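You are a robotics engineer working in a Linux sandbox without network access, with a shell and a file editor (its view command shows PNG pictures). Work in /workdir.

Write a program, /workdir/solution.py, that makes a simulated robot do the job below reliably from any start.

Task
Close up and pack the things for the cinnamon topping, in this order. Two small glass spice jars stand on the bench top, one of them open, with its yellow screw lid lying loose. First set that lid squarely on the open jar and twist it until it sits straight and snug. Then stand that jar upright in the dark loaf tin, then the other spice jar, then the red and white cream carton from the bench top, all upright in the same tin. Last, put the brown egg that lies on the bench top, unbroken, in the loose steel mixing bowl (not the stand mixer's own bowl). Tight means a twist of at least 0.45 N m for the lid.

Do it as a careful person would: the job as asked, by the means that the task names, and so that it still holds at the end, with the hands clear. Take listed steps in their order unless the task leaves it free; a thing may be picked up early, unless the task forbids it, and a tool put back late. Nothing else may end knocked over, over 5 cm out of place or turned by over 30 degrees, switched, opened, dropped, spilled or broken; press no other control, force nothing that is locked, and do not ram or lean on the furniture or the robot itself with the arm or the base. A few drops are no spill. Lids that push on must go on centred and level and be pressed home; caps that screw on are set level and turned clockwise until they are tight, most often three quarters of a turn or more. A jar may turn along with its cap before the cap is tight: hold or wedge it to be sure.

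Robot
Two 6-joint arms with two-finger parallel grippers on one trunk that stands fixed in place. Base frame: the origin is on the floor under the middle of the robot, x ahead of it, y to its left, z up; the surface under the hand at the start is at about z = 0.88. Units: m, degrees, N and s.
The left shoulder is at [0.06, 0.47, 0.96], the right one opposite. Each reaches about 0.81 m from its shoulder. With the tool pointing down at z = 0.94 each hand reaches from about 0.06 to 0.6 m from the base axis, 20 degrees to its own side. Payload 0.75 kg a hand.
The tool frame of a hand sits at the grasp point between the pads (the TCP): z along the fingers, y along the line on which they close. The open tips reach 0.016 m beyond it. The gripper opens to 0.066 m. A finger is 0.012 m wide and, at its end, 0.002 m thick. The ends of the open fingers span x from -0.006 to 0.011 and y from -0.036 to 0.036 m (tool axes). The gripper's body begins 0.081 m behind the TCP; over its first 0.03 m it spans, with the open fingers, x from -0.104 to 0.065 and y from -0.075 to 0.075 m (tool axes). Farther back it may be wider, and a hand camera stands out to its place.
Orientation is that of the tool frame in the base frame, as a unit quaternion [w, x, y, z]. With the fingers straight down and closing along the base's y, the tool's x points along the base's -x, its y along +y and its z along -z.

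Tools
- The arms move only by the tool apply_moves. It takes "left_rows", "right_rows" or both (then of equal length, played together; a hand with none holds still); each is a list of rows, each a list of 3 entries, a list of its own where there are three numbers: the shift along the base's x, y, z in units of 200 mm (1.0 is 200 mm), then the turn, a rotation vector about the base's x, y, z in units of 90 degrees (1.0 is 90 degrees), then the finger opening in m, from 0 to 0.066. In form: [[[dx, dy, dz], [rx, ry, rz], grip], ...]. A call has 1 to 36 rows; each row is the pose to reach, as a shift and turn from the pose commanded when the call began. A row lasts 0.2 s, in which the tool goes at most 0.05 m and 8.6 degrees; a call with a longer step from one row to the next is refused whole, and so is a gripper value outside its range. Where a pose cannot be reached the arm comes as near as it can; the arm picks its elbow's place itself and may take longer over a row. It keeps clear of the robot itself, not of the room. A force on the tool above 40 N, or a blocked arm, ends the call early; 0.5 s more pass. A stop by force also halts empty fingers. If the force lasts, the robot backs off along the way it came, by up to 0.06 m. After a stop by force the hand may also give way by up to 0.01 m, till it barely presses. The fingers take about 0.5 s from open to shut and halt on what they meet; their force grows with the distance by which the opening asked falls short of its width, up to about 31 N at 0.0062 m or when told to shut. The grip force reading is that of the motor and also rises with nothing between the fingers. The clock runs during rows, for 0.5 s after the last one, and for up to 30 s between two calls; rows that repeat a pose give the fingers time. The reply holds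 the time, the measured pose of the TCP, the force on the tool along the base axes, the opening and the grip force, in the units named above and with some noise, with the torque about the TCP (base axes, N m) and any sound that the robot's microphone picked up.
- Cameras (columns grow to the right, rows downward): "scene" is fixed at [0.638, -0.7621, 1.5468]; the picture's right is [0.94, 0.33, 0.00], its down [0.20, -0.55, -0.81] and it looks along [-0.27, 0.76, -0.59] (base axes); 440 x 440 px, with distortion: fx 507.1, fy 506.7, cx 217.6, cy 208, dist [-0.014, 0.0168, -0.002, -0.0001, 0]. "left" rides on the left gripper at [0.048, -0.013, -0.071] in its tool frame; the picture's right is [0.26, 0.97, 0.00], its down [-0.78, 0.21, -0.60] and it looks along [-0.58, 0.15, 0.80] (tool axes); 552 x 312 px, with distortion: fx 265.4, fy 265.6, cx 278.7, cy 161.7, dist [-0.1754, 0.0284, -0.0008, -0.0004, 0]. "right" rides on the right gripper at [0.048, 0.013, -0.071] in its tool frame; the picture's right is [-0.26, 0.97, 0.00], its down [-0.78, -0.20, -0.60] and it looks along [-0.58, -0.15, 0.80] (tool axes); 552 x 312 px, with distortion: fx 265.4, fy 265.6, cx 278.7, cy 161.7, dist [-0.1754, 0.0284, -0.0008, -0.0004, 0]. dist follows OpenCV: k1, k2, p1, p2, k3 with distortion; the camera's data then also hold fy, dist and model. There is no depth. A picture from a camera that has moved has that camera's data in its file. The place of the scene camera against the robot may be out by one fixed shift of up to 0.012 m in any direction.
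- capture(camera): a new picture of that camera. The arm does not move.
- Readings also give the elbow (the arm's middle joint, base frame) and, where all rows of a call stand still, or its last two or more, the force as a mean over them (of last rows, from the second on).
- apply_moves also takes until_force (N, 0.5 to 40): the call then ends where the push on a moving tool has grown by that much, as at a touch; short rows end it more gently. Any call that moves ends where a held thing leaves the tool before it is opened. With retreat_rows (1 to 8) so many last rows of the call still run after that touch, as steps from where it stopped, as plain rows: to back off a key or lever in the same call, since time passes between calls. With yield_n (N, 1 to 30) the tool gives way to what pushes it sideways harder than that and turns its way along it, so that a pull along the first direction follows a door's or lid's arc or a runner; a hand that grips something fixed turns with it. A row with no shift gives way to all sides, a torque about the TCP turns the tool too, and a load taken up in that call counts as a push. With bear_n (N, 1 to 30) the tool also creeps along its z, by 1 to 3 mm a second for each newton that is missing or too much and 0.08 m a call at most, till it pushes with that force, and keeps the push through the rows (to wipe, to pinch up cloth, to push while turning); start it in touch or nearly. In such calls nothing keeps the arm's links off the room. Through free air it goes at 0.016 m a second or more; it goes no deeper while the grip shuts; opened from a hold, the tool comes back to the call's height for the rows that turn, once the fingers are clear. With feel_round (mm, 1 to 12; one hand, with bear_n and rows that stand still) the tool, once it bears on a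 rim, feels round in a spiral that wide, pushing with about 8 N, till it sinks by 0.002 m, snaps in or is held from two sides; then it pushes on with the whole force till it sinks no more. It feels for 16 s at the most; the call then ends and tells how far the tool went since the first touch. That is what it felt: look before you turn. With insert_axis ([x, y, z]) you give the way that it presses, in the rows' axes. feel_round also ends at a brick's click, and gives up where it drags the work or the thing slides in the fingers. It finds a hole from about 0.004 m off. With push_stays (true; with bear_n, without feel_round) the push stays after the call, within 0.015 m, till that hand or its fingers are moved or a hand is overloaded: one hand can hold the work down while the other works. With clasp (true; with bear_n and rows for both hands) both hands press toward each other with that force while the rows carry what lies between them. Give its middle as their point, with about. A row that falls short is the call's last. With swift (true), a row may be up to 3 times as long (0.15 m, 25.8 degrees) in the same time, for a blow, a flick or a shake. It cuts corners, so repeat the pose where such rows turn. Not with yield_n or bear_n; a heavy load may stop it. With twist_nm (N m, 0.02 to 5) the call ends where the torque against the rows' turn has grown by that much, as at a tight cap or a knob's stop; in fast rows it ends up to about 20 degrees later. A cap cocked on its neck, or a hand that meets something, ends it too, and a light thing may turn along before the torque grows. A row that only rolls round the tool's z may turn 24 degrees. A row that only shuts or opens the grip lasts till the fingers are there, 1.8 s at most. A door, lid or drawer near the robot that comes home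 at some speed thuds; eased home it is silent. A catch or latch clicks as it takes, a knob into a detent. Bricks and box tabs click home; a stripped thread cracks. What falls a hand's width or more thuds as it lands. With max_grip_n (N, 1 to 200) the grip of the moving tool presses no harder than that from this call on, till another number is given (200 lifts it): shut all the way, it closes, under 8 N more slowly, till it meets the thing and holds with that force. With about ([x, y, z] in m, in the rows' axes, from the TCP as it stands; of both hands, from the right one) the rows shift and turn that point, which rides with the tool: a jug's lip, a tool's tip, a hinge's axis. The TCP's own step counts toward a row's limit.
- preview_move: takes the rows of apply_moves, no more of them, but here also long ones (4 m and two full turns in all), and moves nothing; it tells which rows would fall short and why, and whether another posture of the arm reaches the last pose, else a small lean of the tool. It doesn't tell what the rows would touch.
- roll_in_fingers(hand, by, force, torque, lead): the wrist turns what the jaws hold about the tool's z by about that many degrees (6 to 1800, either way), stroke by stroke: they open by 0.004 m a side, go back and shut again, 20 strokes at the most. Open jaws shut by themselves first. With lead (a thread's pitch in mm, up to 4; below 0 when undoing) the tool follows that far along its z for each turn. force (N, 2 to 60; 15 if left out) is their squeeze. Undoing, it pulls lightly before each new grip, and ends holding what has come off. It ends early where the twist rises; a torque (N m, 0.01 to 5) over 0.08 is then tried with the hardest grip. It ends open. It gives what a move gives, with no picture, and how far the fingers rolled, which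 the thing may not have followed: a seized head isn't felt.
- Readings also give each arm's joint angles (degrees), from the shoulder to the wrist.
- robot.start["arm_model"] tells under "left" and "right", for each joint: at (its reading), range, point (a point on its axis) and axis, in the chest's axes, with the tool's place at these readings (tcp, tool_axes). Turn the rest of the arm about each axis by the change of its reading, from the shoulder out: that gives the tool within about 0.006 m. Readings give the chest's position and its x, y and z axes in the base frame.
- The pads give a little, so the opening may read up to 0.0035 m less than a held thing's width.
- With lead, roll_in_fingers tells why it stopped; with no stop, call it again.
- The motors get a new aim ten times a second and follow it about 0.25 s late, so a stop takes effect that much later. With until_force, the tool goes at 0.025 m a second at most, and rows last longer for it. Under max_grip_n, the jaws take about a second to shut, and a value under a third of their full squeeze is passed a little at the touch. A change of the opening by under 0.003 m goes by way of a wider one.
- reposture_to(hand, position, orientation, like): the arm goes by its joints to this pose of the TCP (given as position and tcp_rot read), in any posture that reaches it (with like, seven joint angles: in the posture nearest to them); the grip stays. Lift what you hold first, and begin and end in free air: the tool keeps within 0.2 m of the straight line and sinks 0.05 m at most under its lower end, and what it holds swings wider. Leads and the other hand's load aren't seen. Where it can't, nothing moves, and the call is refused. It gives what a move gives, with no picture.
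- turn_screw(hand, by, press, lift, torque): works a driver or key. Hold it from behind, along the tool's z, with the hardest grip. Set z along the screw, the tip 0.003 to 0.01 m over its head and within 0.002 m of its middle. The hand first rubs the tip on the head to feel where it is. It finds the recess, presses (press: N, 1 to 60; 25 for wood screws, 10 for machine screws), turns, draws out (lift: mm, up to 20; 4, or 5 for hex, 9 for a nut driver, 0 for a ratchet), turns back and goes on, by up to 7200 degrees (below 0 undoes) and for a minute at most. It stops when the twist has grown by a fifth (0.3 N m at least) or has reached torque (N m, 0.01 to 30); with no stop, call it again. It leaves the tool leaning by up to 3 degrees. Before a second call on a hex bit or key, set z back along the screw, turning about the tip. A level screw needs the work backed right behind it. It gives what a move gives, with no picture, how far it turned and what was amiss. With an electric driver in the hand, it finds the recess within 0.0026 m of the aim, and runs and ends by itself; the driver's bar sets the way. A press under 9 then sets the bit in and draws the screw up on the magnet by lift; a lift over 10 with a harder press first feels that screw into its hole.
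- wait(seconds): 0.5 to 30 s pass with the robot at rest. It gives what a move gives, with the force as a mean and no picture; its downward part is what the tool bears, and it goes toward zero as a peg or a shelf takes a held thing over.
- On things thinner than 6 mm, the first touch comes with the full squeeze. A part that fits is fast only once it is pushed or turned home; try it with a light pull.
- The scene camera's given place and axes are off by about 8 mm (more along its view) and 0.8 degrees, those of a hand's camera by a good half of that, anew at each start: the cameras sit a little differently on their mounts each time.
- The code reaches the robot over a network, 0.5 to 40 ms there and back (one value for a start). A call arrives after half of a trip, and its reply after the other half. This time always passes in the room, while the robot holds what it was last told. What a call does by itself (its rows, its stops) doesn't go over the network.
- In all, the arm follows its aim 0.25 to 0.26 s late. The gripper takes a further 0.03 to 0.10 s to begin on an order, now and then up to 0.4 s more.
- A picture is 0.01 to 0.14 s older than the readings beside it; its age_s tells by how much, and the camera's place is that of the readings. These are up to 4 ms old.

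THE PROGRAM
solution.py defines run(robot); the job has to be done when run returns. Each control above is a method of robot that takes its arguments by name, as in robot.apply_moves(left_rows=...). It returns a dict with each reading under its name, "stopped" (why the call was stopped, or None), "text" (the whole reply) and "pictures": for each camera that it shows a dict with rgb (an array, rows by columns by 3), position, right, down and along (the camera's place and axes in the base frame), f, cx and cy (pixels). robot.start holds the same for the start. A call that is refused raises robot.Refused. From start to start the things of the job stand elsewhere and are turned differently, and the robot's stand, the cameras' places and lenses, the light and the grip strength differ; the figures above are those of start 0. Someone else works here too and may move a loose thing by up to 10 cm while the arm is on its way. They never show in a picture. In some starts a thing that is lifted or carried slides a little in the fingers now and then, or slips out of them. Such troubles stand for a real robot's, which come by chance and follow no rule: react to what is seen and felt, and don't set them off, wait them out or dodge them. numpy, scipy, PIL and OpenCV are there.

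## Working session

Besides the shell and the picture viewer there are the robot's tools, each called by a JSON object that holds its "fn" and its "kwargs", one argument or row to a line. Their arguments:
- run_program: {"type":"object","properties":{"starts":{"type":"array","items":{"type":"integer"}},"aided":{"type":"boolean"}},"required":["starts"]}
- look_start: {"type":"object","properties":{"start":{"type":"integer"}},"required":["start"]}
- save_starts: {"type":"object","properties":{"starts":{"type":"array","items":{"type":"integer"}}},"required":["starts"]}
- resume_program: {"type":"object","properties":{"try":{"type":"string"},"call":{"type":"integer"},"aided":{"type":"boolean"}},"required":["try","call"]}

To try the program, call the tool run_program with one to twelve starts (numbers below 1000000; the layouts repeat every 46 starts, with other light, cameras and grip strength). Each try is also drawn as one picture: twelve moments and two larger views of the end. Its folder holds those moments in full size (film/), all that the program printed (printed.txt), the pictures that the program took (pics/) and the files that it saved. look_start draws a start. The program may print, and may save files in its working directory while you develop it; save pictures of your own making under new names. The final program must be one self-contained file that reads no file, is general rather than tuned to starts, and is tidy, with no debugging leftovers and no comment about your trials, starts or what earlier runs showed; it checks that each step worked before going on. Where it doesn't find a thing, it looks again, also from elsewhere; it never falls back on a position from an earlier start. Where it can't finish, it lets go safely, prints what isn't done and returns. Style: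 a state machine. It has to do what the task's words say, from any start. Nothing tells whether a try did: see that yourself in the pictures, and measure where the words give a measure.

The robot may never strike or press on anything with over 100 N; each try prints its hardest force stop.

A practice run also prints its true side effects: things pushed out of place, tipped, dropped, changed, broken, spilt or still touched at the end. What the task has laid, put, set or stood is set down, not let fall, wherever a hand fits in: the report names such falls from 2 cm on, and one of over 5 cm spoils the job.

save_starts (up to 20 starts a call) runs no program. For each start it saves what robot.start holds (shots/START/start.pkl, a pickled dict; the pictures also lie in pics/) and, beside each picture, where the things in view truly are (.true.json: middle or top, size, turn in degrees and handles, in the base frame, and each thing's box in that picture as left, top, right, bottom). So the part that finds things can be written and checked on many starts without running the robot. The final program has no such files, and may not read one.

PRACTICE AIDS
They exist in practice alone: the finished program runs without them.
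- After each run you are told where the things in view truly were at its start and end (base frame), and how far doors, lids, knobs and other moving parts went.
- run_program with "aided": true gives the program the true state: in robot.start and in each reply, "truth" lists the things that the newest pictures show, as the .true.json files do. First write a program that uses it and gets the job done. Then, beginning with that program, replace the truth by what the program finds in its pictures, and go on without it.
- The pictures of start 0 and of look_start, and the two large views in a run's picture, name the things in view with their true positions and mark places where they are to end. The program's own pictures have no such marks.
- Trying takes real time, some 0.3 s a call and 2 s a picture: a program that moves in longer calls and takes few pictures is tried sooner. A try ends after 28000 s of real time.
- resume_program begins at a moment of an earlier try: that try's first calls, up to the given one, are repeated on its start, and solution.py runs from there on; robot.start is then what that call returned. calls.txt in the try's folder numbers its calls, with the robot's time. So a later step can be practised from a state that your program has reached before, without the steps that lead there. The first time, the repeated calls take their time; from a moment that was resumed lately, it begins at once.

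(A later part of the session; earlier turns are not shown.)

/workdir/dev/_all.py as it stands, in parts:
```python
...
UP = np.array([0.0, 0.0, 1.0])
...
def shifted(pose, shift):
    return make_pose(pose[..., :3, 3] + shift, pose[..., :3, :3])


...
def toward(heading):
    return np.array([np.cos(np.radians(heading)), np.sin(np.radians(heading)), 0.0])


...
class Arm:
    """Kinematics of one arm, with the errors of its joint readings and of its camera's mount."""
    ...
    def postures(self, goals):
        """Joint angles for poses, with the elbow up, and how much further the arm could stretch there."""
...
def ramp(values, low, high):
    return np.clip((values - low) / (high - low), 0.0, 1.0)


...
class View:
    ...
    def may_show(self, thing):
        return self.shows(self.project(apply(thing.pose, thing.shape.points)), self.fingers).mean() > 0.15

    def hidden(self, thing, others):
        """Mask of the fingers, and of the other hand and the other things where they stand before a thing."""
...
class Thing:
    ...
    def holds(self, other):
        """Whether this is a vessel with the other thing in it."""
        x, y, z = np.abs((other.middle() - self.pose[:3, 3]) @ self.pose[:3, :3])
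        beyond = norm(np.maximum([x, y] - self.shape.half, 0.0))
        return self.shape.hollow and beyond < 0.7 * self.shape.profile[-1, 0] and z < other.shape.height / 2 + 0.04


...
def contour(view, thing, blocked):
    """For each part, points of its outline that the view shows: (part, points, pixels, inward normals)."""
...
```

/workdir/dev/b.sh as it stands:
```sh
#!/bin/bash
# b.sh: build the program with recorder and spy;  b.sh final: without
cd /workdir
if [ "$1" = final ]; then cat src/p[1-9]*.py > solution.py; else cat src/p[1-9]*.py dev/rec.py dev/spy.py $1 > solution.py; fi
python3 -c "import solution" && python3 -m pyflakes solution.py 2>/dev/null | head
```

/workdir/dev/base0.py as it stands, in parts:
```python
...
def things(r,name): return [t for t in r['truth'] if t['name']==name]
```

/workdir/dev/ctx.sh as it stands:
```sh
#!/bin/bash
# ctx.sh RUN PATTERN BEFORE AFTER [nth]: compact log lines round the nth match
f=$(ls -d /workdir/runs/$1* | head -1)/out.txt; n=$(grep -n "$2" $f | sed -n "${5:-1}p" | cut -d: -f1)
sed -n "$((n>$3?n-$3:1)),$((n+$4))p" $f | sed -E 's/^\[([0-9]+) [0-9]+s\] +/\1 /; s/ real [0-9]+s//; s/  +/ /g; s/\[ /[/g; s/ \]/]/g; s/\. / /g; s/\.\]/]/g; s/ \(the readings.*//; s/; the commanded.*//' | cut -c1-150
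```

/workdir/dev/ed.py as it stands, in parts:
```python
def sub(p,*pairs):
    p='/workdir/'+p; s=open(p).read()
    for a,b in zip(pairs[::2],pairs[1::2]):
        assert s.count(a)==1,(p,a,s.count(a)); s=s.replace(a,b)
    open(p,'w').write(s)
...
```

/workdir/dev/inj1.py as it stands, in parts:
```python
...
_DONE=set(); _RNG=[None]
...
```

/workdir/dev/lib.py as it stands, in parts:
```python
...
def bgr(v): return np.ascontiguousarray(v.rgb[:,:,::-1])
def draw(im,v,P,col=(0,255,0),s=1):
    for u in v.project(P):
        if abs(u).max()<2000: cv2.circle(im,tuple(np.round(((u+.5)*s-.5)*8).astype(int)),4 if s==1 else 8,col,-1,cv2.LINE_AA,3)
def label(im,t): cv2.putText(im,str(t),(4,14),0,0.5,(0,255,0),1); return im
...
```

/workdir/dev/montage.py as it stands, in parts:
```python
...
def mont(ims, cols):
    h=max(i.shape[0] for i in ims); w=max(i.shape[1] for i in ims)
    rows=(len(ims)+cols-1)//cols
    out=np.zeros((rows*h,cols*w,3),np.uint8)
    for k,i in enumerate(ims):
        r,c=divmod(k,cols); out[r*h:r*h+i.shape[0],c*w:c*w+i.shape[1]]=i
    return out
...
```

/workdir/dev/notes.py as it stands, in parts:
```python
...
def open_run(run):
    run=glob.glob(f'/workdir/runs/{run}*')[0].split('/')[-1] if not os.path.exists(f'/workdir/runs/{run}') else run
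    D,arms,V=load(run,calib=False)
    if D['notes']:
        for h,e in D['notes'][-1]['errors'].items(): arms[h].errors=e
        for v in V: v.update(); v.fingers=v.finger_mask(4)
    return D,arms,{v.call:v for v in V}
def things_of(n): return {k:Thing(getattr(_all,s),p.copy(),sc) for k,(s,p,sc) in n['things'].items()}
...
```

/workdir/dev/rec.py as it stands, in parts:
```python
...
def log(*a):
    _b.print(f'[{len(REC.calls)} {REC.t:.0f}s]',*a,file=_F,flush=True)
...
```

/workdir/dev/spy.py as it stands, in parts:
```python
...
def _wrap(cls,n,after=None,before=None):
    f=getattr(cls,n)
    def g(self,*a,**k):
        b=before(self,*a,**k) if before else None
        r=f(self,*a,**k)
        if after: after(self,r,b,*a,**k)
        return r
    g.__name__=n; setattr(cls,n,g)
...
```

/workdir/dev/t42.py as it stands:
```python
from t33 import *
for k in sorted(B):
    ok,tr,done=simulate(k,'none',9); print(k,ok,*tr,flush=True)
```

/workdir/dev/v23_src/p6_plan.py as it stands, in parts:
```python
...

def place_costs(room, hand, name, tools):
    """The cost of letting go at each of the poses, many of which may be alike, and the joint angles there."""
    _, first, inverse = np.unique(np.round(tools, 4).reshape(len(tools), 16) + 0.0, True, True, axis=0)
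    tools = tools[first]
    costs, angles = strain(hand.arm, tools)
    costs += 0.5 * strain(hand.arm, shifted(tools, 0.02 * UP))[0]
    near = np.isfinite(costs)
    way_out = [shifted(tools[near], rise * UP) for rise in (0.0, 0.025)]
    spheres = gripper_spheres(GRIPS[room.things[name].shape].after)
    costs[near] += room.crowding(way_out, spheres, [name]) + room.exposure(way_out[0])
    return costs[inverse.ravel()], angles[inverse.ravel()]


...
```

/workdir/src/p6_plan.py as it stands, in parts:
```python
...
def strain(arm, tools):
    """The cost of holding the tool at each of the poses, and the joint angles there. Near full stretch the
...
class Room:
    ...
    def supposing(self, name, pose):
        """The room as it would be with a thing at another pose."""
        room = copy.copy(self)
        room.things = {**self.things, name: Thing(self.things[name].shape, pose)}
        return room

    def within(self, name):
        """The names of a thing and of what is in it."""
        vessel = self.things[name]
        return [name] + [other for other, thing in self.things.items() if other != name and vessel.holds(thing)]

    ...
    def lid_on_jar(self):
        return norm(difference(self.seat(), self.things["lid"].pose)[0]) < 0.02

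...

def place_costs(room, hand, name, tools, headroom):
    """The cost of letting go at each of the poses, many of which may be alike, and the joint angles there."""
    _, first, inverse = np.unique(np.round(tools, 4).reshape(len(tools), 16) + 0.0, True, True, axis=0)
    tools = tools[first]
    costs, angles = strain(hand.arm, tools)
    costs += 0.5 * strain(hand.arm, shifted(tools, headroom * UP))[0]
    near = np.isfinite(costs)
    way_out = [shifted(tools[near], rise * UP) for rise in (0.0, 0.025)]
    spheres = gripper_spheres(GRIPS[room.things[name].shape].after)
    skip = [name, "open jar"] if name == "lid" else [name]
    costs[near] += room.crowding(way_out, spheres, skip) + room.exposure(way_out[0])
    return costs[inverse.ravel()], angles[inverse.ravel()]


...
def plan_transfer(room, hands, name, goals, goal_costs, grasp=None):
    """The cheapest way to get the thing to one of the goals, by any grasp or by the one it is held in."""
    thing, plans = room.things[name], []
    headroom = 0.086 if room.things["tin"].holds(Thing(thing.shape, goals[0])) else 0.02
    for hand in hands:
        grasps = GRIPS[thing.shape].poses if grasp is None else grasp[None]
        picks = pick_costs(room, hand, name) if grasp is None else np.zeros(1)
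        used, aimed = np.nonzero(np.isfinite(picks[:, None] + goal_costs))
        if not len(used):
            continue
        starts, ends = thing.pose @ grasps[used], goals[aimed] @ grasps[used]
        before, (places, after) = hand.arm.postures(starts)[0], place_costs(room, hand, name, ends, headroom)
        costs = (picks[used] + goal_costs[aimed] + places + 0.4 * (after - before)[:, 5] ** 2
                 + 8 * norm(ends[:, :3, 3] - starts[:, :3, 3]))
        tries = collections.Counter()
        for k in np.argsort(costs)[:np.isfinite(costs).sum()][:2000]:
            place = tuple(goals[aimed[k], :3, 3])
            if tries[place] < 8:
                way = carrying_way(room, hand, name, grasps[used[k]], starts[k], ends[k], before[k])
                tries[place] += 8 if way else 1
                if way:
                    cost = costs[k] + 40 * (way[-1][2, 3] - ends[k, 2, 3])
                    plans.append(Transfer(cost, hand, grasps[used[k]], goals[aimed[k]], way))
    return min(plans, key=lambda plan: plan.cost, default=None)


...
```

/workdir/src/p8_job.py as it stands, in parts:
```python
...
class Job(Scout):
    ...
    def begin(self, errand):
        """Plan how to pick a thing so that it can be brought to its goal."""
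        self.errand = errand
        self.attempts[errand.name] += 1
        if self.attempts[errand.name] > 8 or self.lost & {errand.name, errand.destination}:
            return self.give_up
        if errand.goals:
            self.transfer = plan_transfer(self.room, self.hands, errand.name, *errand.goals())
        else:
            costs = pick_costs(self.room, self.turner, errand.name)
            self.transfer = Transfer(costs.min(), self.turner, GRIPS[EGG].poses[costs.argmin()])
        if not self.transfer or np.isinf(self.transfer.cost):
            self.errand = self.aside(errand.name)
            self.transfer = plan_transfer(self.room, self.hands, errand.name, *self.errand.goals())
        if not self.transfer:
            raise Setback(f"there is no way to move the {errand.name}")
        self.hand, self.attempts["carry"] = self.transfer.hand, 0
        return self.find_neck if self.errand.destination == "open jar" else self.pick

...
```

```bash
cd /workdir && python3 - <<'E'
import sys; sys.path.insert(0,'dev')
from ed import *
sub('src/p6_plan.py',
'''def place_costs(room, hand, name, tools, headroom):
    """The cost of letting go at each of the poses, many of which may be alike, and the joint angles there."""
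''','''def place_costs(room, hand, name, tools):
    """The cost of letting go at each of the poses, many of which may be alike, and the joint angles there.
    The room has the thing at one of its goals."""
''',
'''    costs += 0.5 * strain(hand.arm, shifted(tools, headroom * UP))[0]
''','''    costs += 0.5 * strain(hand.arm, shifted(tools, (0.086 if name in room.within("tin") else 0.02) * UP))[0]
''',
'''if name == "lid" else [name]''','''if name == "lid" and room.lid_on_jar() else [name]''',
'''    thing, plans = room.things[name], []
    headroom = 0.086 if room.things["tin"].holds(Thing(thing.shape, goals[0])) else 0.02
''','''    thing, afterward, plans = room.things[name], room.supposing(name, goals[0]), []
''',
'place_costs(room, hand, name, ends, headroom)','place_costs(afterward, hand, name, ends)',
'''                    cost = costs[k] + 40 * (way[-1][2, 3] - ends[k, 2, 3])
''','''                    stretch = ramp(hand.arm.postures(way[0])[1], 0.02, Arm.SLACK)
                    cost = costs[k] + 40 * (way[-1][2, 3] - ends[k, 2, 3]) + 12 * stretch
''')
sub('src/p8_job.py',
'''        """Plan how to pick a thing so that it can be brought to its goal."""
''','''        """Plan how to pick a thing so that it can be brought to its goal, or else to a better place to pick it from."""
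''',
'''        if not self.transfer or np.isinf(self.transfer.cost):
''','''        too_costly = 15 if errand.name == "lid" and self.attempts["lid"] < 3 else np.inf
        if not self.transfer or self.transfer.cost >= too_costly:
''')
E
cd dev; timeout 570 python3 t42.py 0 0
```

```text
0 True open * r7 lid r7 open  r6 other l6 carto l7 egg r1
1 True open * r9 lid r7 open  r6 other l7 carto l7 bowl* r4 egg r1
2 True open * r4 lid r6 open  l8 other l6 carto l6 egg r1
3 True open * r8 lid r8 open  r9 other l7 carto l8 egg r1
4 True open * r6 lid r5 open  r7 other l6 carto l7 bowl* r6 egg r3 bowl* r2
5 True open * r8 lid r7 open  r6 other l8 carto l7 bowl* r8 egg r2 bowl* r3
6 True lid r7 open  l8 other l6 carto l6 egg r1
7 True open * r9 lid r6 open  r6 other l9 carto l8 bowl* r9 egg r1 bowl* r4
8 True open * r6 lid r5 open  r7 other l6 carto l7 bowl* r8 egg r2 bowl* r3
9 True open * r8 lid r7 open  l7 other l5 carto l6 egg r1
10 True open * r7 lid r12 open  l11 other l7 carto l8 bowl* r8 egg r1 bowl* r3
11 True lid r7 open  r7 other l10 carto l9 egg r2
12 True open * r6 lid r6 open  r9 other l7 carto l8 bowl* r15 egg r5 bowl* r5
13 True open * r6 lid r6 open  r9 other l7 carto l8 bowl* r10 egg r2 bowl* r4
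14 True open * r8 lid r7 open  r6 other l8 carto l8 egg r3
15 True open * r5 lid* r10 lid r9 open  l8 other l6 carto l7 bowl* r14 egg r4 bowl* r5
16 True open * r4 lid* r10 lid r9 open  l8 other l6 carto l8 bowl* r9 egg r4 bowl* r2
17 True open * r7 lid r12 open  r10 other l8 carto l9 bowl* r11 egg r4 bowl* r3
18 True open * r10 lid r8 open  r7 other l9 carto l9 bowl* r19 egg r10 bowl* r4
19 True open * r8 lid r7 open  r6 other l7 carto l7 bowl* r8 egg r1 bowl* r4
20 True open * r6 lid r5 open  r7 other l7 carto l7 bowl* r7 egg r1 bowl* r3
21 True open * r10 lid r8 open  r7 other l9 carto l9 egg r1
24 True open * r7 lid r7 open  r6 other l7 carto l7 egg r2
25 True open * r4 lid* r10 lid r9 open  l8 other l6 carto l8 egg r2
27 True open * r8 lid r13 open  r10 other l9 carto l9 bowl* r11 egg r1 bowl* r6
28 True open * r13 lid r8 open  r9 other l11 carto l10 bowl* r6 egg r1 bowl* r2
29 True open * r8 lid r7 open  r6 other l8 carto l8 bowl* r6 egg r1 bowl* r2
32 True open * r6 lid r6 open  r9 other l8 carto l8 egg r1
```

```bash
cd /workdir && sed -i 's/+ 12 \* stretch/+ 5 * stretch/' src/p6_plan.py && cat dev/inj1.py > dev/inj2.py && cat >> dev/inj2.py <<'E'
def _bias(self):
    if self.errand.destination=='open jar' and 'bias' not in _DONE:
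        _DONE.add('bias'); d=.002*toward(_RNG[0].uniform(0,360)); self.transfer.goal=shifted(self.transfer.goal,d); log('   INJECT bias',d)
_wrap(Job,'set_down',before=_bias)
E
dev/b.sh dev/inj2.py
```

```text
(no output)
```

{"fn": "run_program", "kwargs": {
  "starts": [25,26,27],
  "aided": true
}}

```text
start 25: the program ran to its end; ended at 1040 s after 536 calls; force stops 0; side effects: cream tipped; picture: runs/027_start25/film.png
truly, at the start (base frame, m): spice jar middle [0.362, -0.108, 0.93], turned -106.0 degrees; tin top [0.49, 0.1, 0.884], turned -90.0 degrees; spice jar middle [0.383, 0.251, 0.93], turned 1.0 degrees; single cream carton middle [0.357, 0.437, 0.946], turned 66.0 degrees; egg middle [0.44, -0.196, 0.899], turned 127.0 degrees; lid middle [0.383, 0.251, 0.974], turned 1.0 degrees; lid middle [0.36, -0.02, 0.889], turned -90.0 degrees; loaf tin middle [0.49, 0.1, 0.915], turned -90.0 degrees; lid middle [0.357, 0.437, 1.011], turned 66.0 degrees; steel mixing bowl middle [0.588, -0.176, 0.927], turned 168.0 degrees
truly, at the end (base frame, m): spice jar middle [0.496, 0.027, 0.934], turned -85.0 degrees; spice jar middle [0.494, 0.092, 0.934], turned -15.0 degrees; single cream carton middle [0.508, 0.394, 0.908], turned -1.0 degrees; egg middle [0.577, -0.171, 0.903], turned -89.0 degrees; lid middle [0.509, 0.458, 0.907], turned -1.0 degrees; lid middle [0.494, 0.092, 0.978], turned -15.0 degrees; baking tray middle [0.434, -0.653, 0.893], turned -82.0 degrees; stiff baking liner middle [0.434, -0.653, 0.882], turned -82.0 degrees; loaf tin middle [0.491, 0.101, 0.915], turned -91.0 degrees
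truly, parts that move: top steel cabinet drawer slides from 0 (shut) to 475 (open) mm: 0 at the start, 0 to 0 on the way, 0 at the end; second steel cabinet drawer slides from 0 (shut) to 475 (open) mm: 0 at the start, 0 to 0 on the way, 0 at the end; stand mixer beater turns from 0 (shut) to 180 (open) degrees: 0 at the start, 0 to 0 on the way, 0 at the end; stand mixer head turns from 0 (shut) to 50 (open) degrees: -0 at the start, -0 to -0 on the way, -0 at the end
Setback in carry: the open jar is not where it was
Setback in carry: the tin is not where it was
Not done: find the carton

start 26: the program ran to its end; ended at 1016 s after 531 calls; force stops 0; side effects: none; picture: runs/027_start26/film.png
truly, at the start (base frame, m): spice jar middle [0.481, -0.205, 0.93], turned -152.0 degrees; tin top [0.49, 0.05, 0.884], turned -90.0 degrees; spice jar middle [0.368, 0.077, 0.93], turned -111.0 degrees; single cream carton middle [0.511, 0.335, 0.946], turned 169.0 degrees; egg middle [0.455, -0.314, 0.9], turned -160.0 degrees; lid middle [0.511, 0.335, 1.011], turned 169.0 degrees; lid middle [0.36, -0.07, 0.889], turned -90.0 degrees; lid middle [0.368, 0.077, 0.974], turned -111.0 degrees; loaf tin middle [0.49, 0.05, 0.915], turned -90.0 degrees
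truly, at the end (base frame, m): spice jar middle [0.492, -0.018, 0.934], turned -160.0 degrees; spice jar middle [0.496, 0.035, 0.934], turned -97.0 degrees; single cream carton middle [0.5, 0.091, 0.95], turned 106.0 degrees; egg middle [0.634, -0.238, 0.904], turned -84.0 degrees; lid middle [0.5, 0.091, 1.015], turned 106.0 degrees
truly, parts that move: top steel cabinet drawer slides from 0 (shut) to 475 (open) mm: 0 at the start, 0 to 0 on the way, 0 at the end; second steel cabinet drawer slides from 0 (shut) to 475 (open) mm: 0 at the start, 0 to 0 on the way, 0 at the end; stand mixer beater turns from 0 (shut) to 180 (open) degrees: 0 at the start, 0 to 0 on the way, 0 at the end; stand mixer head turns from 0 (shut) to 50 (open) degrees: -0 at the start, -0 to -0 on the way, -0 at the end; stand mixer speed dial turns from 0 (shut) to 120 (open) degrees: 0 at the start, 0 to 0 on the way, 0 at the end
Setback in carry: the open jar is not where it was
Setback in carry: there is no way to bring the carton to its place
Setback in carry: there is no way to bring the carton to its place
Setback in carry: there is no way to bring the carton to its place
Setback in carry_egg: the bowl is not where it was
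The job is done.

start 27: the program ran to its end; ended at 836 s after 443 calls; force stops 0; side effects: none; picture: runs/027_start27/film.png
truly, at the start (base frame, m): spice jar middle [0.537, -0.158, 0.93], turned -108.0 degrees; tin top [0.54, 0.05, 0.884], turned -90.0 degrees; spice jar middle [0.425, 0.1, 0.93], turned -156.0 degrees; single cream carton middle [0.469, 0.25, 0.946], turned -17.0 degrees; egg middle [0.502, -0.39, 0.899], turned -57.0 degrees; bowl top [0.712, -0.123, 0.884], turned -89.0 degrees; lid middle [0.425, 0.1, 0.974], turned -156.0 degrees; lid middle [0.469, 0.25, 1.011], turned -17.0 degrees; lid middle [0.41, -0.07, 0.889], turned -90.0 degrees; loaf tin middle [0.54, 0.05, 0.915], turned -90.0 degrees
truly, at the end (base frame, m): spice jar middle [0.544, -0.019, 0.934], turned -116.0 degrees; tin top [0.54, 0.05, 0.884], turned -90.0 degrees; spice jar middle [0.545, 0.053, 0.934], turned -177.0 degrees; single cream carton middle [0.542, 0.12, 0.95], turned 1.0 degrees; egg middle [0.706, -0.136, 0.903], turned 104.0 degrees; bowl top [0.714, -0.124, 0.884], turned -91.0 degrees; lid middle [0.542, 0.12, 1.015], turned 1.0 degrees
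truly, parts that move: top steel cabinet drawer slides from 0 (shut) to 475 (open) mm: 0 at the start, 0 to 0 on the way, 0 at the end; second steel cabinet drawer slides from 0 (shut) to 475 (open) mm: 0 at the start, 0 to 0 on the way, 0 at the end; stand mixer beater turns from 0 (shut) to 180 (open) degrees: 0 at the start, 0 to 0 on the way, 0 at the end; dry goods cupboard door turns from 0 (shut) to 108 (open) degrees: 0 at the start, 0 to 0 on the way, 0 at the end
Setback in carry: the open jar is not where it was
Setback in set_down: the lid does not come to rest in its place
Setback in pick: the left arm was stopped: stopped in row 8 (left hand): the held thing left the tool; the commanded pose is now the measured one
The job is done.
```

```bash
cd /workdir; dev/ctx.sh 027_start25 "INJECT \['carton" 3 130 | cut -c1-170
```

```text
363 sight other jar [362] d [2.1 -1.7 0.7] [0.4915 0.0944 0.8872] tilt0 s0.62 
363 track other jar [362] d [1 -1 -0] 0.66 wide [1 -1 -1] 0.63
363 == choose other jar
363 INJECT ['carton'] [0.01 -0.063 0]
363 == pick carton
363 plan left cost 7.6 lean 30 h 0.078 q [14 -21 136 8 35 -14] goal [0.4887 0.1681 0.8865]
364 l [0.318 0.3954 1.0456] err [0.6 -0.4 -1] 0.3 F [0 2 7] w 0.066 
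365 sight carton [365] d [-12.2 -6.1 2.2] [0.3511 0.3698 0.8841] tilt0 s0.23 NOT SEEN
365 SEARCH carton
366 l [0.3624 0.4013 1.1349] err [-1 -1.7 1.1] 0.4 F [-11 5 -12] w 0.066 
368 l [0.3442 0.3957 1.1341] err [0 0.5 0.3] 0.4 F [11 -4 3] w 0.066 
370 l [0.3358 0.3773 1.1341] err [-0.4 1.2 0.3] 0.3 F [11 -3 7] w 0.066 
372 l [0.2711 0.3804 1.1697] err [1.1 0.4 -0.3] 0.3 F [7 -4 8] w 0.066 
374 r [0.2698 -0.38 1.1683] err [-0.2 -0 -1.7] 0.5 F [-7 6 -10] w 0.0513 
375 stays carton False [367, 369, 371, 373] 0.14 mark -0.1
375 find carton 5 NOT FOUND
375 == choose carton
375 == seek carton
376 l [0.2184 0.5286 1.1812] err [-1.6 -1.3 1.2] 0.5 F [5 3 9] w 0.066 
378 l [0.2816 0.3905 1.1692] err [1.7 0.6 -0.8] 0.2 F [-6 3 -9] w 0.066 
380 l [0.2895 0.3089 1.1604] err [-0.5 -1.1 0.4] 0.5 F [-8 9 -11] w 0.066 
382 l [0.2299 0.3216 1.1399] err [-0.1 1.6 -0.1] 0.3 F [7 -5 8] w 0.066 
384 l [0.36 0.3287 1.2884] err [0 -1.2 -1.7] 0.3 F [-14 -0 -19] w 0.066 
386 l [0.4712 0.1607 1.2123] err [1.2 0.7 2.3] 0.4 F [-14 10 -14] w 0.066 
388 l [0.2878 0.2004 1.1986] err [-2.2 0.4 -1.4] 0.4 F [6 -10 12] w 0.066 
390 l [0.2213 0.0906 1.2394] err [1.3 0.6 -0.6] 0.4 F [-4 12 -14] w 0.066 
392 l [0.2306 0.0889 1.1711] err [0.6 -1.1 1.1] 0.3 F [-7 12 -11] w 0.066 
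394 l [0.1991 0.0396 1.0971] err [-0.9 -0.4 -2.9] 0.5 F [0 2 3] w 0.066 
396 l [0.2591 0.0988 1.1824] err [-0.9 -1.3 2.4] 0.3 F [-7 18 -17] w 0.066 
398 l [0.2706 0.3827 1.1702] err [0.6 2.7 0.1] 0.4 F [8 -1 10] w 0.066 
399 r [0.2009 -0.2192 1.2501] err [0.9 0.7 0.1] 0.2 F [0 -10 -18] w 0.0513 
401 r [0.4915 -0.2288 1.1693] err [1.5 1.1 -0.7] 0.2 F [-22 -10 -18] w 0.0513 
403 r [0.2393 -0.0314 1.1612] err [-0.7 -1.4 1.2] 0.3 F [-6 -21 -15] w 0.0513 
405 r [0.3194 -0.1599 1.1401] err [-0.5 0.1 0.1] 0.3 F [19 16 14] w 0.0513 
407 r [0.3096 -0.1698 1.1301] err [-0.5 0.2 0.1] 0.4 F [11 15 11] w 0.0513 
409 r [0.2703 -0.3805 1.1699] err [0.3 -0.5 -0.1] 0.4 F [9 1 11] w 0.0513 
409 track tin [377, 379, 385, 389, 393, 395, 397] d [0 -0 -0] 0.72 wide [1 -0 -1] 0.66
409 find carton 16 [0.3534 0.4389 0.8819] tilt0 s0.74
409 == choose carton
409 == pick carton
409 plan left cost 7.9 lean 30 h 0.078 q [-3 -25 139 20 40 -40] goal [0.4887 0.1681 0.8865]
410 r [0.2697 -0.381 1.1699] err [-0.3 -1 -0.1] 0.5 F [8 -1 10] w 0.0513 
411 l [0.3072 0.4597 1.0467] err [-0.6 0.5 0.3] 0.2 F [-2 -1 7] w 0.066 
412 sight carton [412] d [-1.8 0.3 0.9] [0.3516 0.4392 0.8828] tilt0 s0.61 
413 l [0.3458 0.4404 0.9706] err [-0.2 -1.2 -0.6] 0.2 F [-0 2 8] w 0.066 
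414 l [0.3513 0.439 0.9605] err [-0.3 -0.2 -0.3] 0.2 F [0 3 6] w 0.066 
415 grip l 0.0 w 0.0554 33.0 [0.3513 0.4389 0.9604] 
416 l [0.3539 0.4412 1.0478] err [0.5 2.3 -2.7] 0.8 F [3 -2 -12] w 0.0544 
416 == carry carton
417 truth single cream carton [0.355, 0.439, 0.979] 67.0 2
417 truth lid [0.356, 0.441, 1.044] 67.0 2
417 load carton [417] w 0.0544 slid(tool) [0 0 0] [0 0 0] [0.3534 0.4412 0.9702] tilt0 s0.61 KEPT
419 l [0.491 0.1702 1.0467] err [2.3 2.1 -1.2] 0.2 F [-20 12 -9] w 0.0544 
420 truth single cream carton [0.495, 0.21, 0.999] -1.0 50
420 truth lid [0.494, 0.161, 1.04] -1.0 50
420 load carton [420] w 0.0544 slid(tool) [0 0 0] [0 0 0] [0.4912 0.1701 0.969] tilt0 s0.61 KEPT
421 stays tin False [420, 421] 0.53 mark 0.0
421 SEARCH tin
422 r [0.3239 -0.139 1.1734] err [0.3 1.5 -0.7] 0.4 F [-9 -12 -11] w 0.0513 
424 r [0.2704 -0.3807 1.1703] err [0.3 -0.7 0.3] 0.6 F [10 2 8] w 0.0513 
425 find tin 2 [0.4944 0.1014 0.8818] tilt0 s0.65
425 == set_down carton
426 l [0.4939 0.1671 1.0468] err [-0.3 -0.3 0.1] 0.3 F [-20 11 -8] w 0.0544 
427 l [0.4929 0.1642 1.0002] err [-1.4 -3.2 6.7] 0.9 F [5 -1 8] w 0.0534 
428 l [0.4932 0.1624 0.9853] err [-1.1 -5 3.8] 0.6 F [3 -4 10] w 0.053 
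429 l [0.4926 0.1636 0.9814] err [-1.7 -3.8 -0.1] 0.5 F [17 -13 10] w 0.053 
430 l [0.493 0.1678 0.9817] err [-1.2 0.3 0.2] 0.4 F [-17 1 -1] w 0.053 
431 l [0.4962 0.1675 0.9812] err [2 0.1 20.7] 1.8 F [5 -5 31] w 0.053 press 
433 grip l 0.066 w 0.066 0.1 [0.4986 0.1739 0.981] 
434 l [0.5015 0.1807 1.0478] err [2.9 6.8 -8.3] 1.1 F [-18 7 -8] w 0.066 
434 == review carton
435 truth single cream carton [0.508, 0.394, 0.908] -1.0 91
435 truth lid [0.509, 0.458, 0.907] -1.0 91
436 l [0.2708 0.3823 1.1729] err [0.8 2.3 2.9] 0.4 F [7 -1 9] w 0.066 
438 sight carton [435, 437] d [-2.8 -13 2.4] [0.4915 0.1544 0.8882] tilt0 s0.29 NOT SEEN
438 stays carton False [435, 437] 0.19 mark 0.01
438 SEARCH carton
439 l [0.4733 0.3581 1.1602] err [0.3 -0.4 -1.2] 0.4 F [-18 2 -14] w 0.066 
441 l [0.4026 0.2476 1.1515] err [0.5 0.5 1.2] 0.2 F [15 -9 12] w 0.066 
443 l [0.302 0.1448 1.16] err [-1.1 -1.4 -1.4] 0.4 F [-3 9 -7] w 0.066 
445 l [0.2706 0.3806 1.1705] err [0.6 0.6 0.5] 0.2 F [6 -4 10] w 0.066 
447 r [0.3396 -0.0814 1.175] err [-0.2 1.1 1] 0.3 F [-10 -14 -10] w 0.0513 
449 r [0.2689 -0.3798 1.1689] err [-1.2 0.2 -1.1] 0.1 F [10 1 9] w 0.0513 
450 stays carton False [440, 442, 444, 446, 448] 0.27 mark 0.0
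450 find carton 6 NOT FOUND
450 == choose carton
450 == seek carton
451 l [0.1999 0.5094 1.1825] err [-0.1 -0.5 2.5] 0.4 F [6 -0 0] w 0.066 
453 l [0.2606 0.3706 1.168] err [0.7 0.6 -2] 0.9 F [-4 6 -6] w 0.066 
455 l [0.2696 0.2889 1.1589] err [-0.4 -1.1 -1.1] 0.4 F [-8 7 -9] w 0.066 
457 l [0.2105 0.3018 1.1407] err [0.5 1.8 0.7] 0.5 F [2 -7 10] w 0.066 
459 l [0.3408 0.3101 1.2902] err [0.8 0.1 0.1] 0.4 F [-9 -1 -16] w 0.066 
461 l [0.4483 0.1401 1.2103] err [-1.7 0.1 0.3] 0.2 F [-13 11 -10] w 0.066 
463 l [0.2699 0.181 1.1996] err [-0.2 0.9 -0.4] 0.3 F [7 -10 11] w 0.066 
465 l [0.1999 0.0696 1.2379] err [-0.1 -0.5 -2.1] 0.4 F [-1 12 -11] w 0.066 
467 l [0.209 0.069 1.1723] err [-1 -1 2.3] 0.5 F [-4 15 -13] w 0.066 
469 l [0.1811 0.0189 1.1004] err [1.1 -1.2 0.5] 0.2 F [0 11 -5] w 0.066 
471 l [0.2419 0.0805 1.1793] err [1.9 0.4 -0.7] 0.1 F [-6 20 -17] w 0.066 
473 l [0.2688 0.3809 1.1697] err [-1.2 0.9 -0.3] 0.4 F [8 -1 9] w 0.066 
474 r [0.1791 -0.2418 1.2497] err [-0.9 -1.8 -0.3] 0.3 F [2 -8 -15] w 0.0513 
476 r [0.502 -0.2368 1.1618] err [2 3.2 1.8] 0.4 F [-20 -13 -16] w 0.0513 
478 r [0.4694 -0.2512 1.1688] err [-0.6 -1.3 -1.2] 0.4 F [20 9 14] w 0.0513 
480 r [0.4693 -0.2001 1.2499] err [-0.7 -0.1 -0] 0.8 F [-17 -16 -22] w 0.0513 
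482 r [0.4301 -0.1198 1.1919] err [0.1 0.2 2] 0.6 F [2 2 9] w 0.0513 
484 r [0.421 -0.14 1.1092] err [1 -0 -0.8] 0.2 F [-23 -20 -16] w 0.0513 
486 r [0.219 -0.0502 1.1574] err [-0.9 -0.2 -2.5] 0.3 F [6 24 15] w 0.0513 
488 r [0.3008 -0.1812 1.1424] err [0.9 -1.2 2.3] 0.4 F [13 12 8] w 0.0513 
490 r [0.2897 -0.1885 1.1292] err [-0.4 1.5 -0.8] 0.7 F [8 14 9] w 0.0513 
492 r [0.42 -0.1913 1.1801] err [-0 -1.3 0.1] 0.5 F [-21 -14 -21] w 0.0513 
494 r [0.3018 -0.189 1.2397] err [1.8 1 -0.3] 0.2 F [13 13 17] w 0.0513 
496 r [0.2682 -0.3804 1.1716] err [-1.9 -0.4 1.6] 0.4 F [8 2 11] w 0.0513 
496 track tin [464, 487, 493] d [-0 2 2] 0.66 wide [0 2 1] 0.61
496 find carton 22 NOT FOUND
496 == choose carton
496 INJECT ['egg'] [-0.022 0.081 0]
496 == pick egg
496 plan right cost 1.3 lean 0 h 0.025 q [44 33 71 -0 76 2] goal None
497 l [0.2683 0.3801 1.1706] err [-1.7 0.2 0.5] 0.4 F [6 0 9] w 0.066 
498 r [0.4205 -0.1164 0.9774] err [0.1 0.9 -1.2] 0.5 F [1 0 6] w 0.0653 
499 sight egg [499] d [0.6 -2.3 0.6] [0.4232 -0.1176 0.8837] tilt0 s0.05 NOT SEEN
499 SEARCH egg
500 r [0.2698 -0.3814 1.17] err [-0.3 -1.4 -0] 0.3 F [10 2 10] w 0.0653 
501 l [0.2802 0.1399 1.1726] err [1.6 -1.3 -1.6] 0.2 F [-6 10 -10] w 0.066 
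503 l [0.2698 0.3803 1.1715] err [-0.2 0.3 1.5] 0.5 F [9 -2 8] w 0.066 
505 r [0.232 -0.1273 1.1611] err [1.1 -1.2 -0.2] 0.3 F [-4 -16 -14] w 0.0653 
507 r [0.3442 -0.2085 1.1512] err [-1.1 0.5 1.3] 0.4 F [12 12 11] w 0.0653 
509 r [0.4334 -0.3056 1.1596] err [-0.1 1.2 -1.7] 0.2 F [-16 -3 -13] w 0.0653 
511 r [0.2706 -0.381 1.1707] err [0.6 -1 0.7] 0.4 F [9 2 11] w 0.0653 
512 stays egg False [502, 504, 506, 508, 510, 512] 0.05 mark -0.0
512 find egg 6 [0.4434 -0.1963 0.8822] tilt0 s0.79
512 == choose egg
512 == pick egg
512 plan right cost 1.4 lean 0 h 0.025 q [35 26 83 -0 71 2] goal None
513 l [0.2696 0.3809 1.1695] err [-0.4 1 -0.6] 0.6 F [6 -0 8] w 0.066 
```

View /workdir/runs/027_start25/film.png

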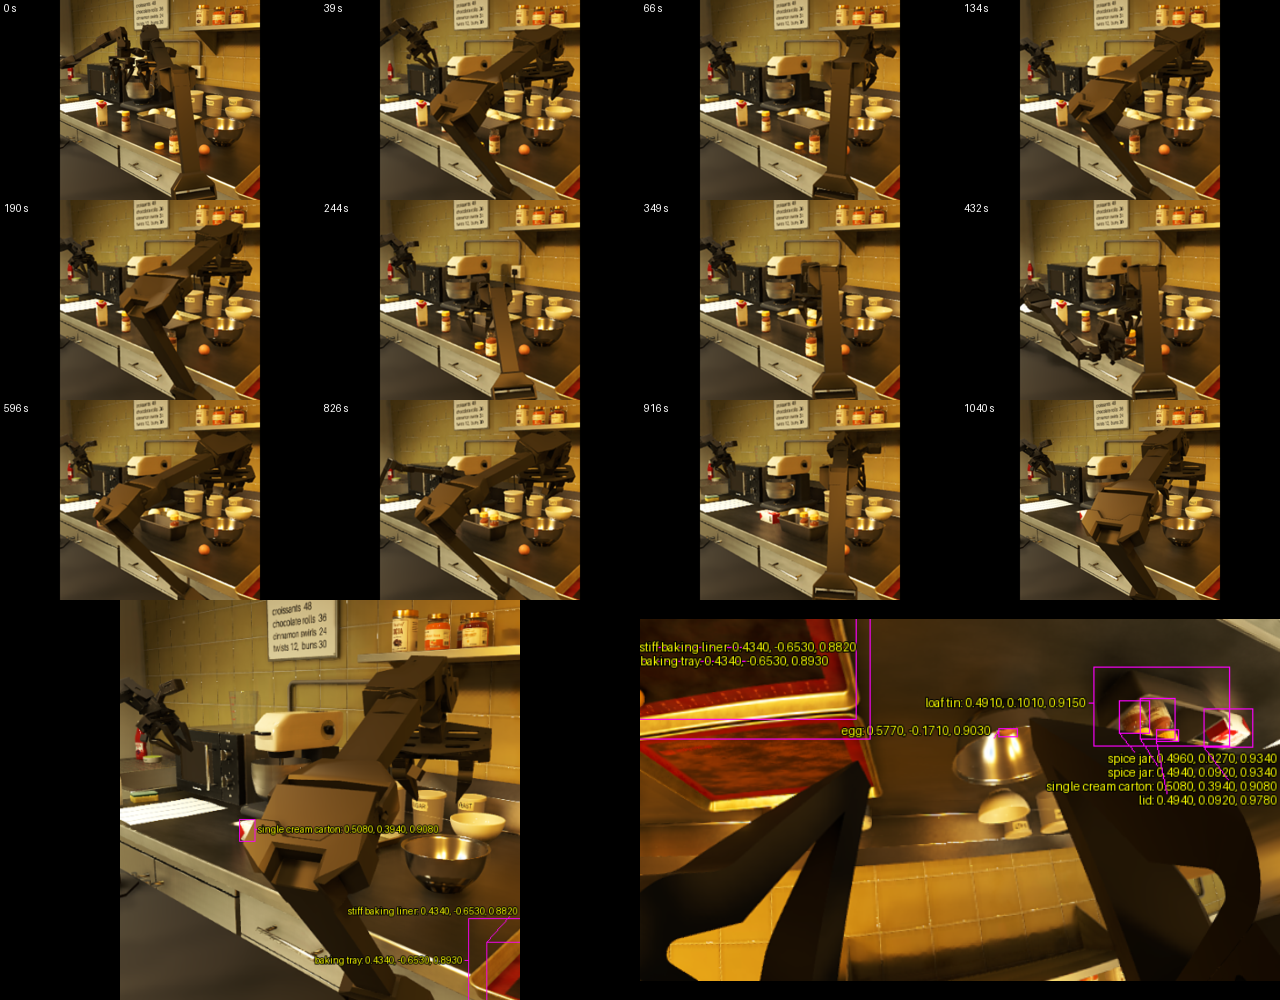

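```bash
cd /workdir && grep -h " load " runs/02[1-7]*/out.txt | awk '{n=$4; if($5=="jar")n=n" jar"; k=($0~/KEPT/)?"kept":"ok"; c[n" "k]++} END{for(i in c)print i,c[i]}' | sort; grep -H " load " runs/02[1-7]*/out.txt | grep KEPT | sed -E 's/ +/ /g' | cut -c6-120 | head -20; cd dev; cat > t44.py <<'E'
from notes import *
D,arms,V=open_run(sys.argv[1]); ims=[]
for c in map(int,sys.argv[2:]):
    v=V[c]; im=(255*(bgr(v)/255)**.7).astype(np.uint8); n=[n for n in D['notes'] if n['call']<=c+1][-1]; T=things_of(n)
    for k,t in T.items():
        if v.may_show(t):
            for part,P,p,nn in contour(v,t,v.hidden(t,[o for o in T.values() if o is not t])): draw(im,v,P)
    ims.append(label(im,f'{c}{v.arm.name[0]}'))
cv2.imwrite('/workdir/m1.png',mont(ims,3))
E
python3 t44.py 027_start25 412 417 418 420 421 423 435 440 452
```

```text
carton kept 11
carton ok 57
egg kept 5
egg ok 132
lid kept 1
lid ok 154
open jar kept 11
open jar ok 136
other jar kept 1
other jar ok 68
021_start10/out.txt:[145 290s] load open jar [145] w 0.0409 slid(tool) [0. 0. 0.] [0. 0. 0.] [ 0.399 -0.1529 0.9638
021_start10/out.txt:[148 294s] load open jar [148] w 0.0409 slid(tool) [0. 0. 0.] [0. 0. 0.] [0.5457 0.0808 0.9729]
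021_start10/out.txt:[153 300s] load open jar [153] w 0.0409 slid(tool) [0. 0. 0.] [0. 0. 0.] [0.5475 0.082 0.9673] 
021_start10/out.txt:[157 304s] load open jar [157] w 0.0409 slid(tool) [0. 0. 0.] [0. 0. 0.] [0.5498 0.0796 0.9615]
021_start10/out.txt:[162 309s] load open jar [162] w 0.0409 slid(tool) [0. 0. 0.] [0. 0. 0.] [0.5474 0.083 0.9551] 
021_start12/out.txt:[194 357s] load carton [194] w 0.0552 slid(tool) [0. 0. 0.] [0. 0. 0.] [0.4893 0.1228 0.9646] t
021_start3/out.txt:[211 393s] load egg [211] w 0.0375 slid(tool) [0. 0. 0.] [0. 0. 0.] [ 0.6474 -0.2224 1.0185] til
021_start7/out.txt:[190 357s] load carton [190] w 0.0554 slid(tool) [0. 0. 0.] [0. 0. 0.] [0.3408 0.1896 0.9637] ti
021_start7/out.txt:[193 360s] load carton [193] w 0.0554 slid(tool) [0. 0. 0.] [0. 0. 0.] [0.4685 0.0361 0.9643] ti
022_start13/out.txt:[141 277s] load open jar [141] w 0.0409 slid(tool) [0. 0. 0.] [0. 0. 0.] [ 0.3382 -0.1058 0.999
022_start15/out.txt:[169 316s] load open jar [169] w 0.0411 slid(tool) [0. 0. 0.] [0. 0. 0.] [ 0.342 -0.1179 0.9671
022_start15/out.txt:[172 320s] load open jar [172] w 0.0411 slid(tool) [0. 0. 0.] [0. 0. 0.] [0.4954 0.0299 0.9664]
022_start15/out.txt:[329 578s] load egg [329] w 0.0406 slid(tool) [0. 0. 0.] [0. 0. 0.] [ 0.6676 -0.2257 0.9481] ti
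022_start15/out.txt:[363 585s] load egg [363] w 0.0406 slid(tool) [0. 0. 0.] [0. 0. 0.] [ 0.6598 -0.2274 0.967 ] ti
022_start16/out.txt:[180 336s] load open jar [180] w 0.0413 slid(tool) [0. 0. 0.] [0. 0. 0.] [ 0.3294 -0.1153 0.967
022_start17/out.txt:[234 429s] load egg [234] w 0.0403 slid(tool) [0. 0. 0.] [0. 0. 0.] [ 0.6676 -0.2287 1.032 ] ti
022_start8/out.txt:[264 477s] load egg [264] w 0.0413 slid(tool) [0. 0. 0.] [0. 0. 0.] [ 0.6353 -0.1581 0.9484] til
023_start15/out.txt:[164 312s] load open jar [164] w 0.0416 slid(tool) [0. 0. 0.] [0. 0. 0.] [ 0.3418 -0.1202 0.966
023_start15/out.txt:[167 316s] load open jar [167] w 0.0416 slid(tool) [0. 0. 0.] [0. 0. 0.] [0.4969 0.0295 0.9679]
023_start17/out.txt:[194 357s] load carton [194] w 0.0552 slid(tool) [0. 0. 0.] [0. 0. 0.] [0.4918 0.3307 0.9634] t
```

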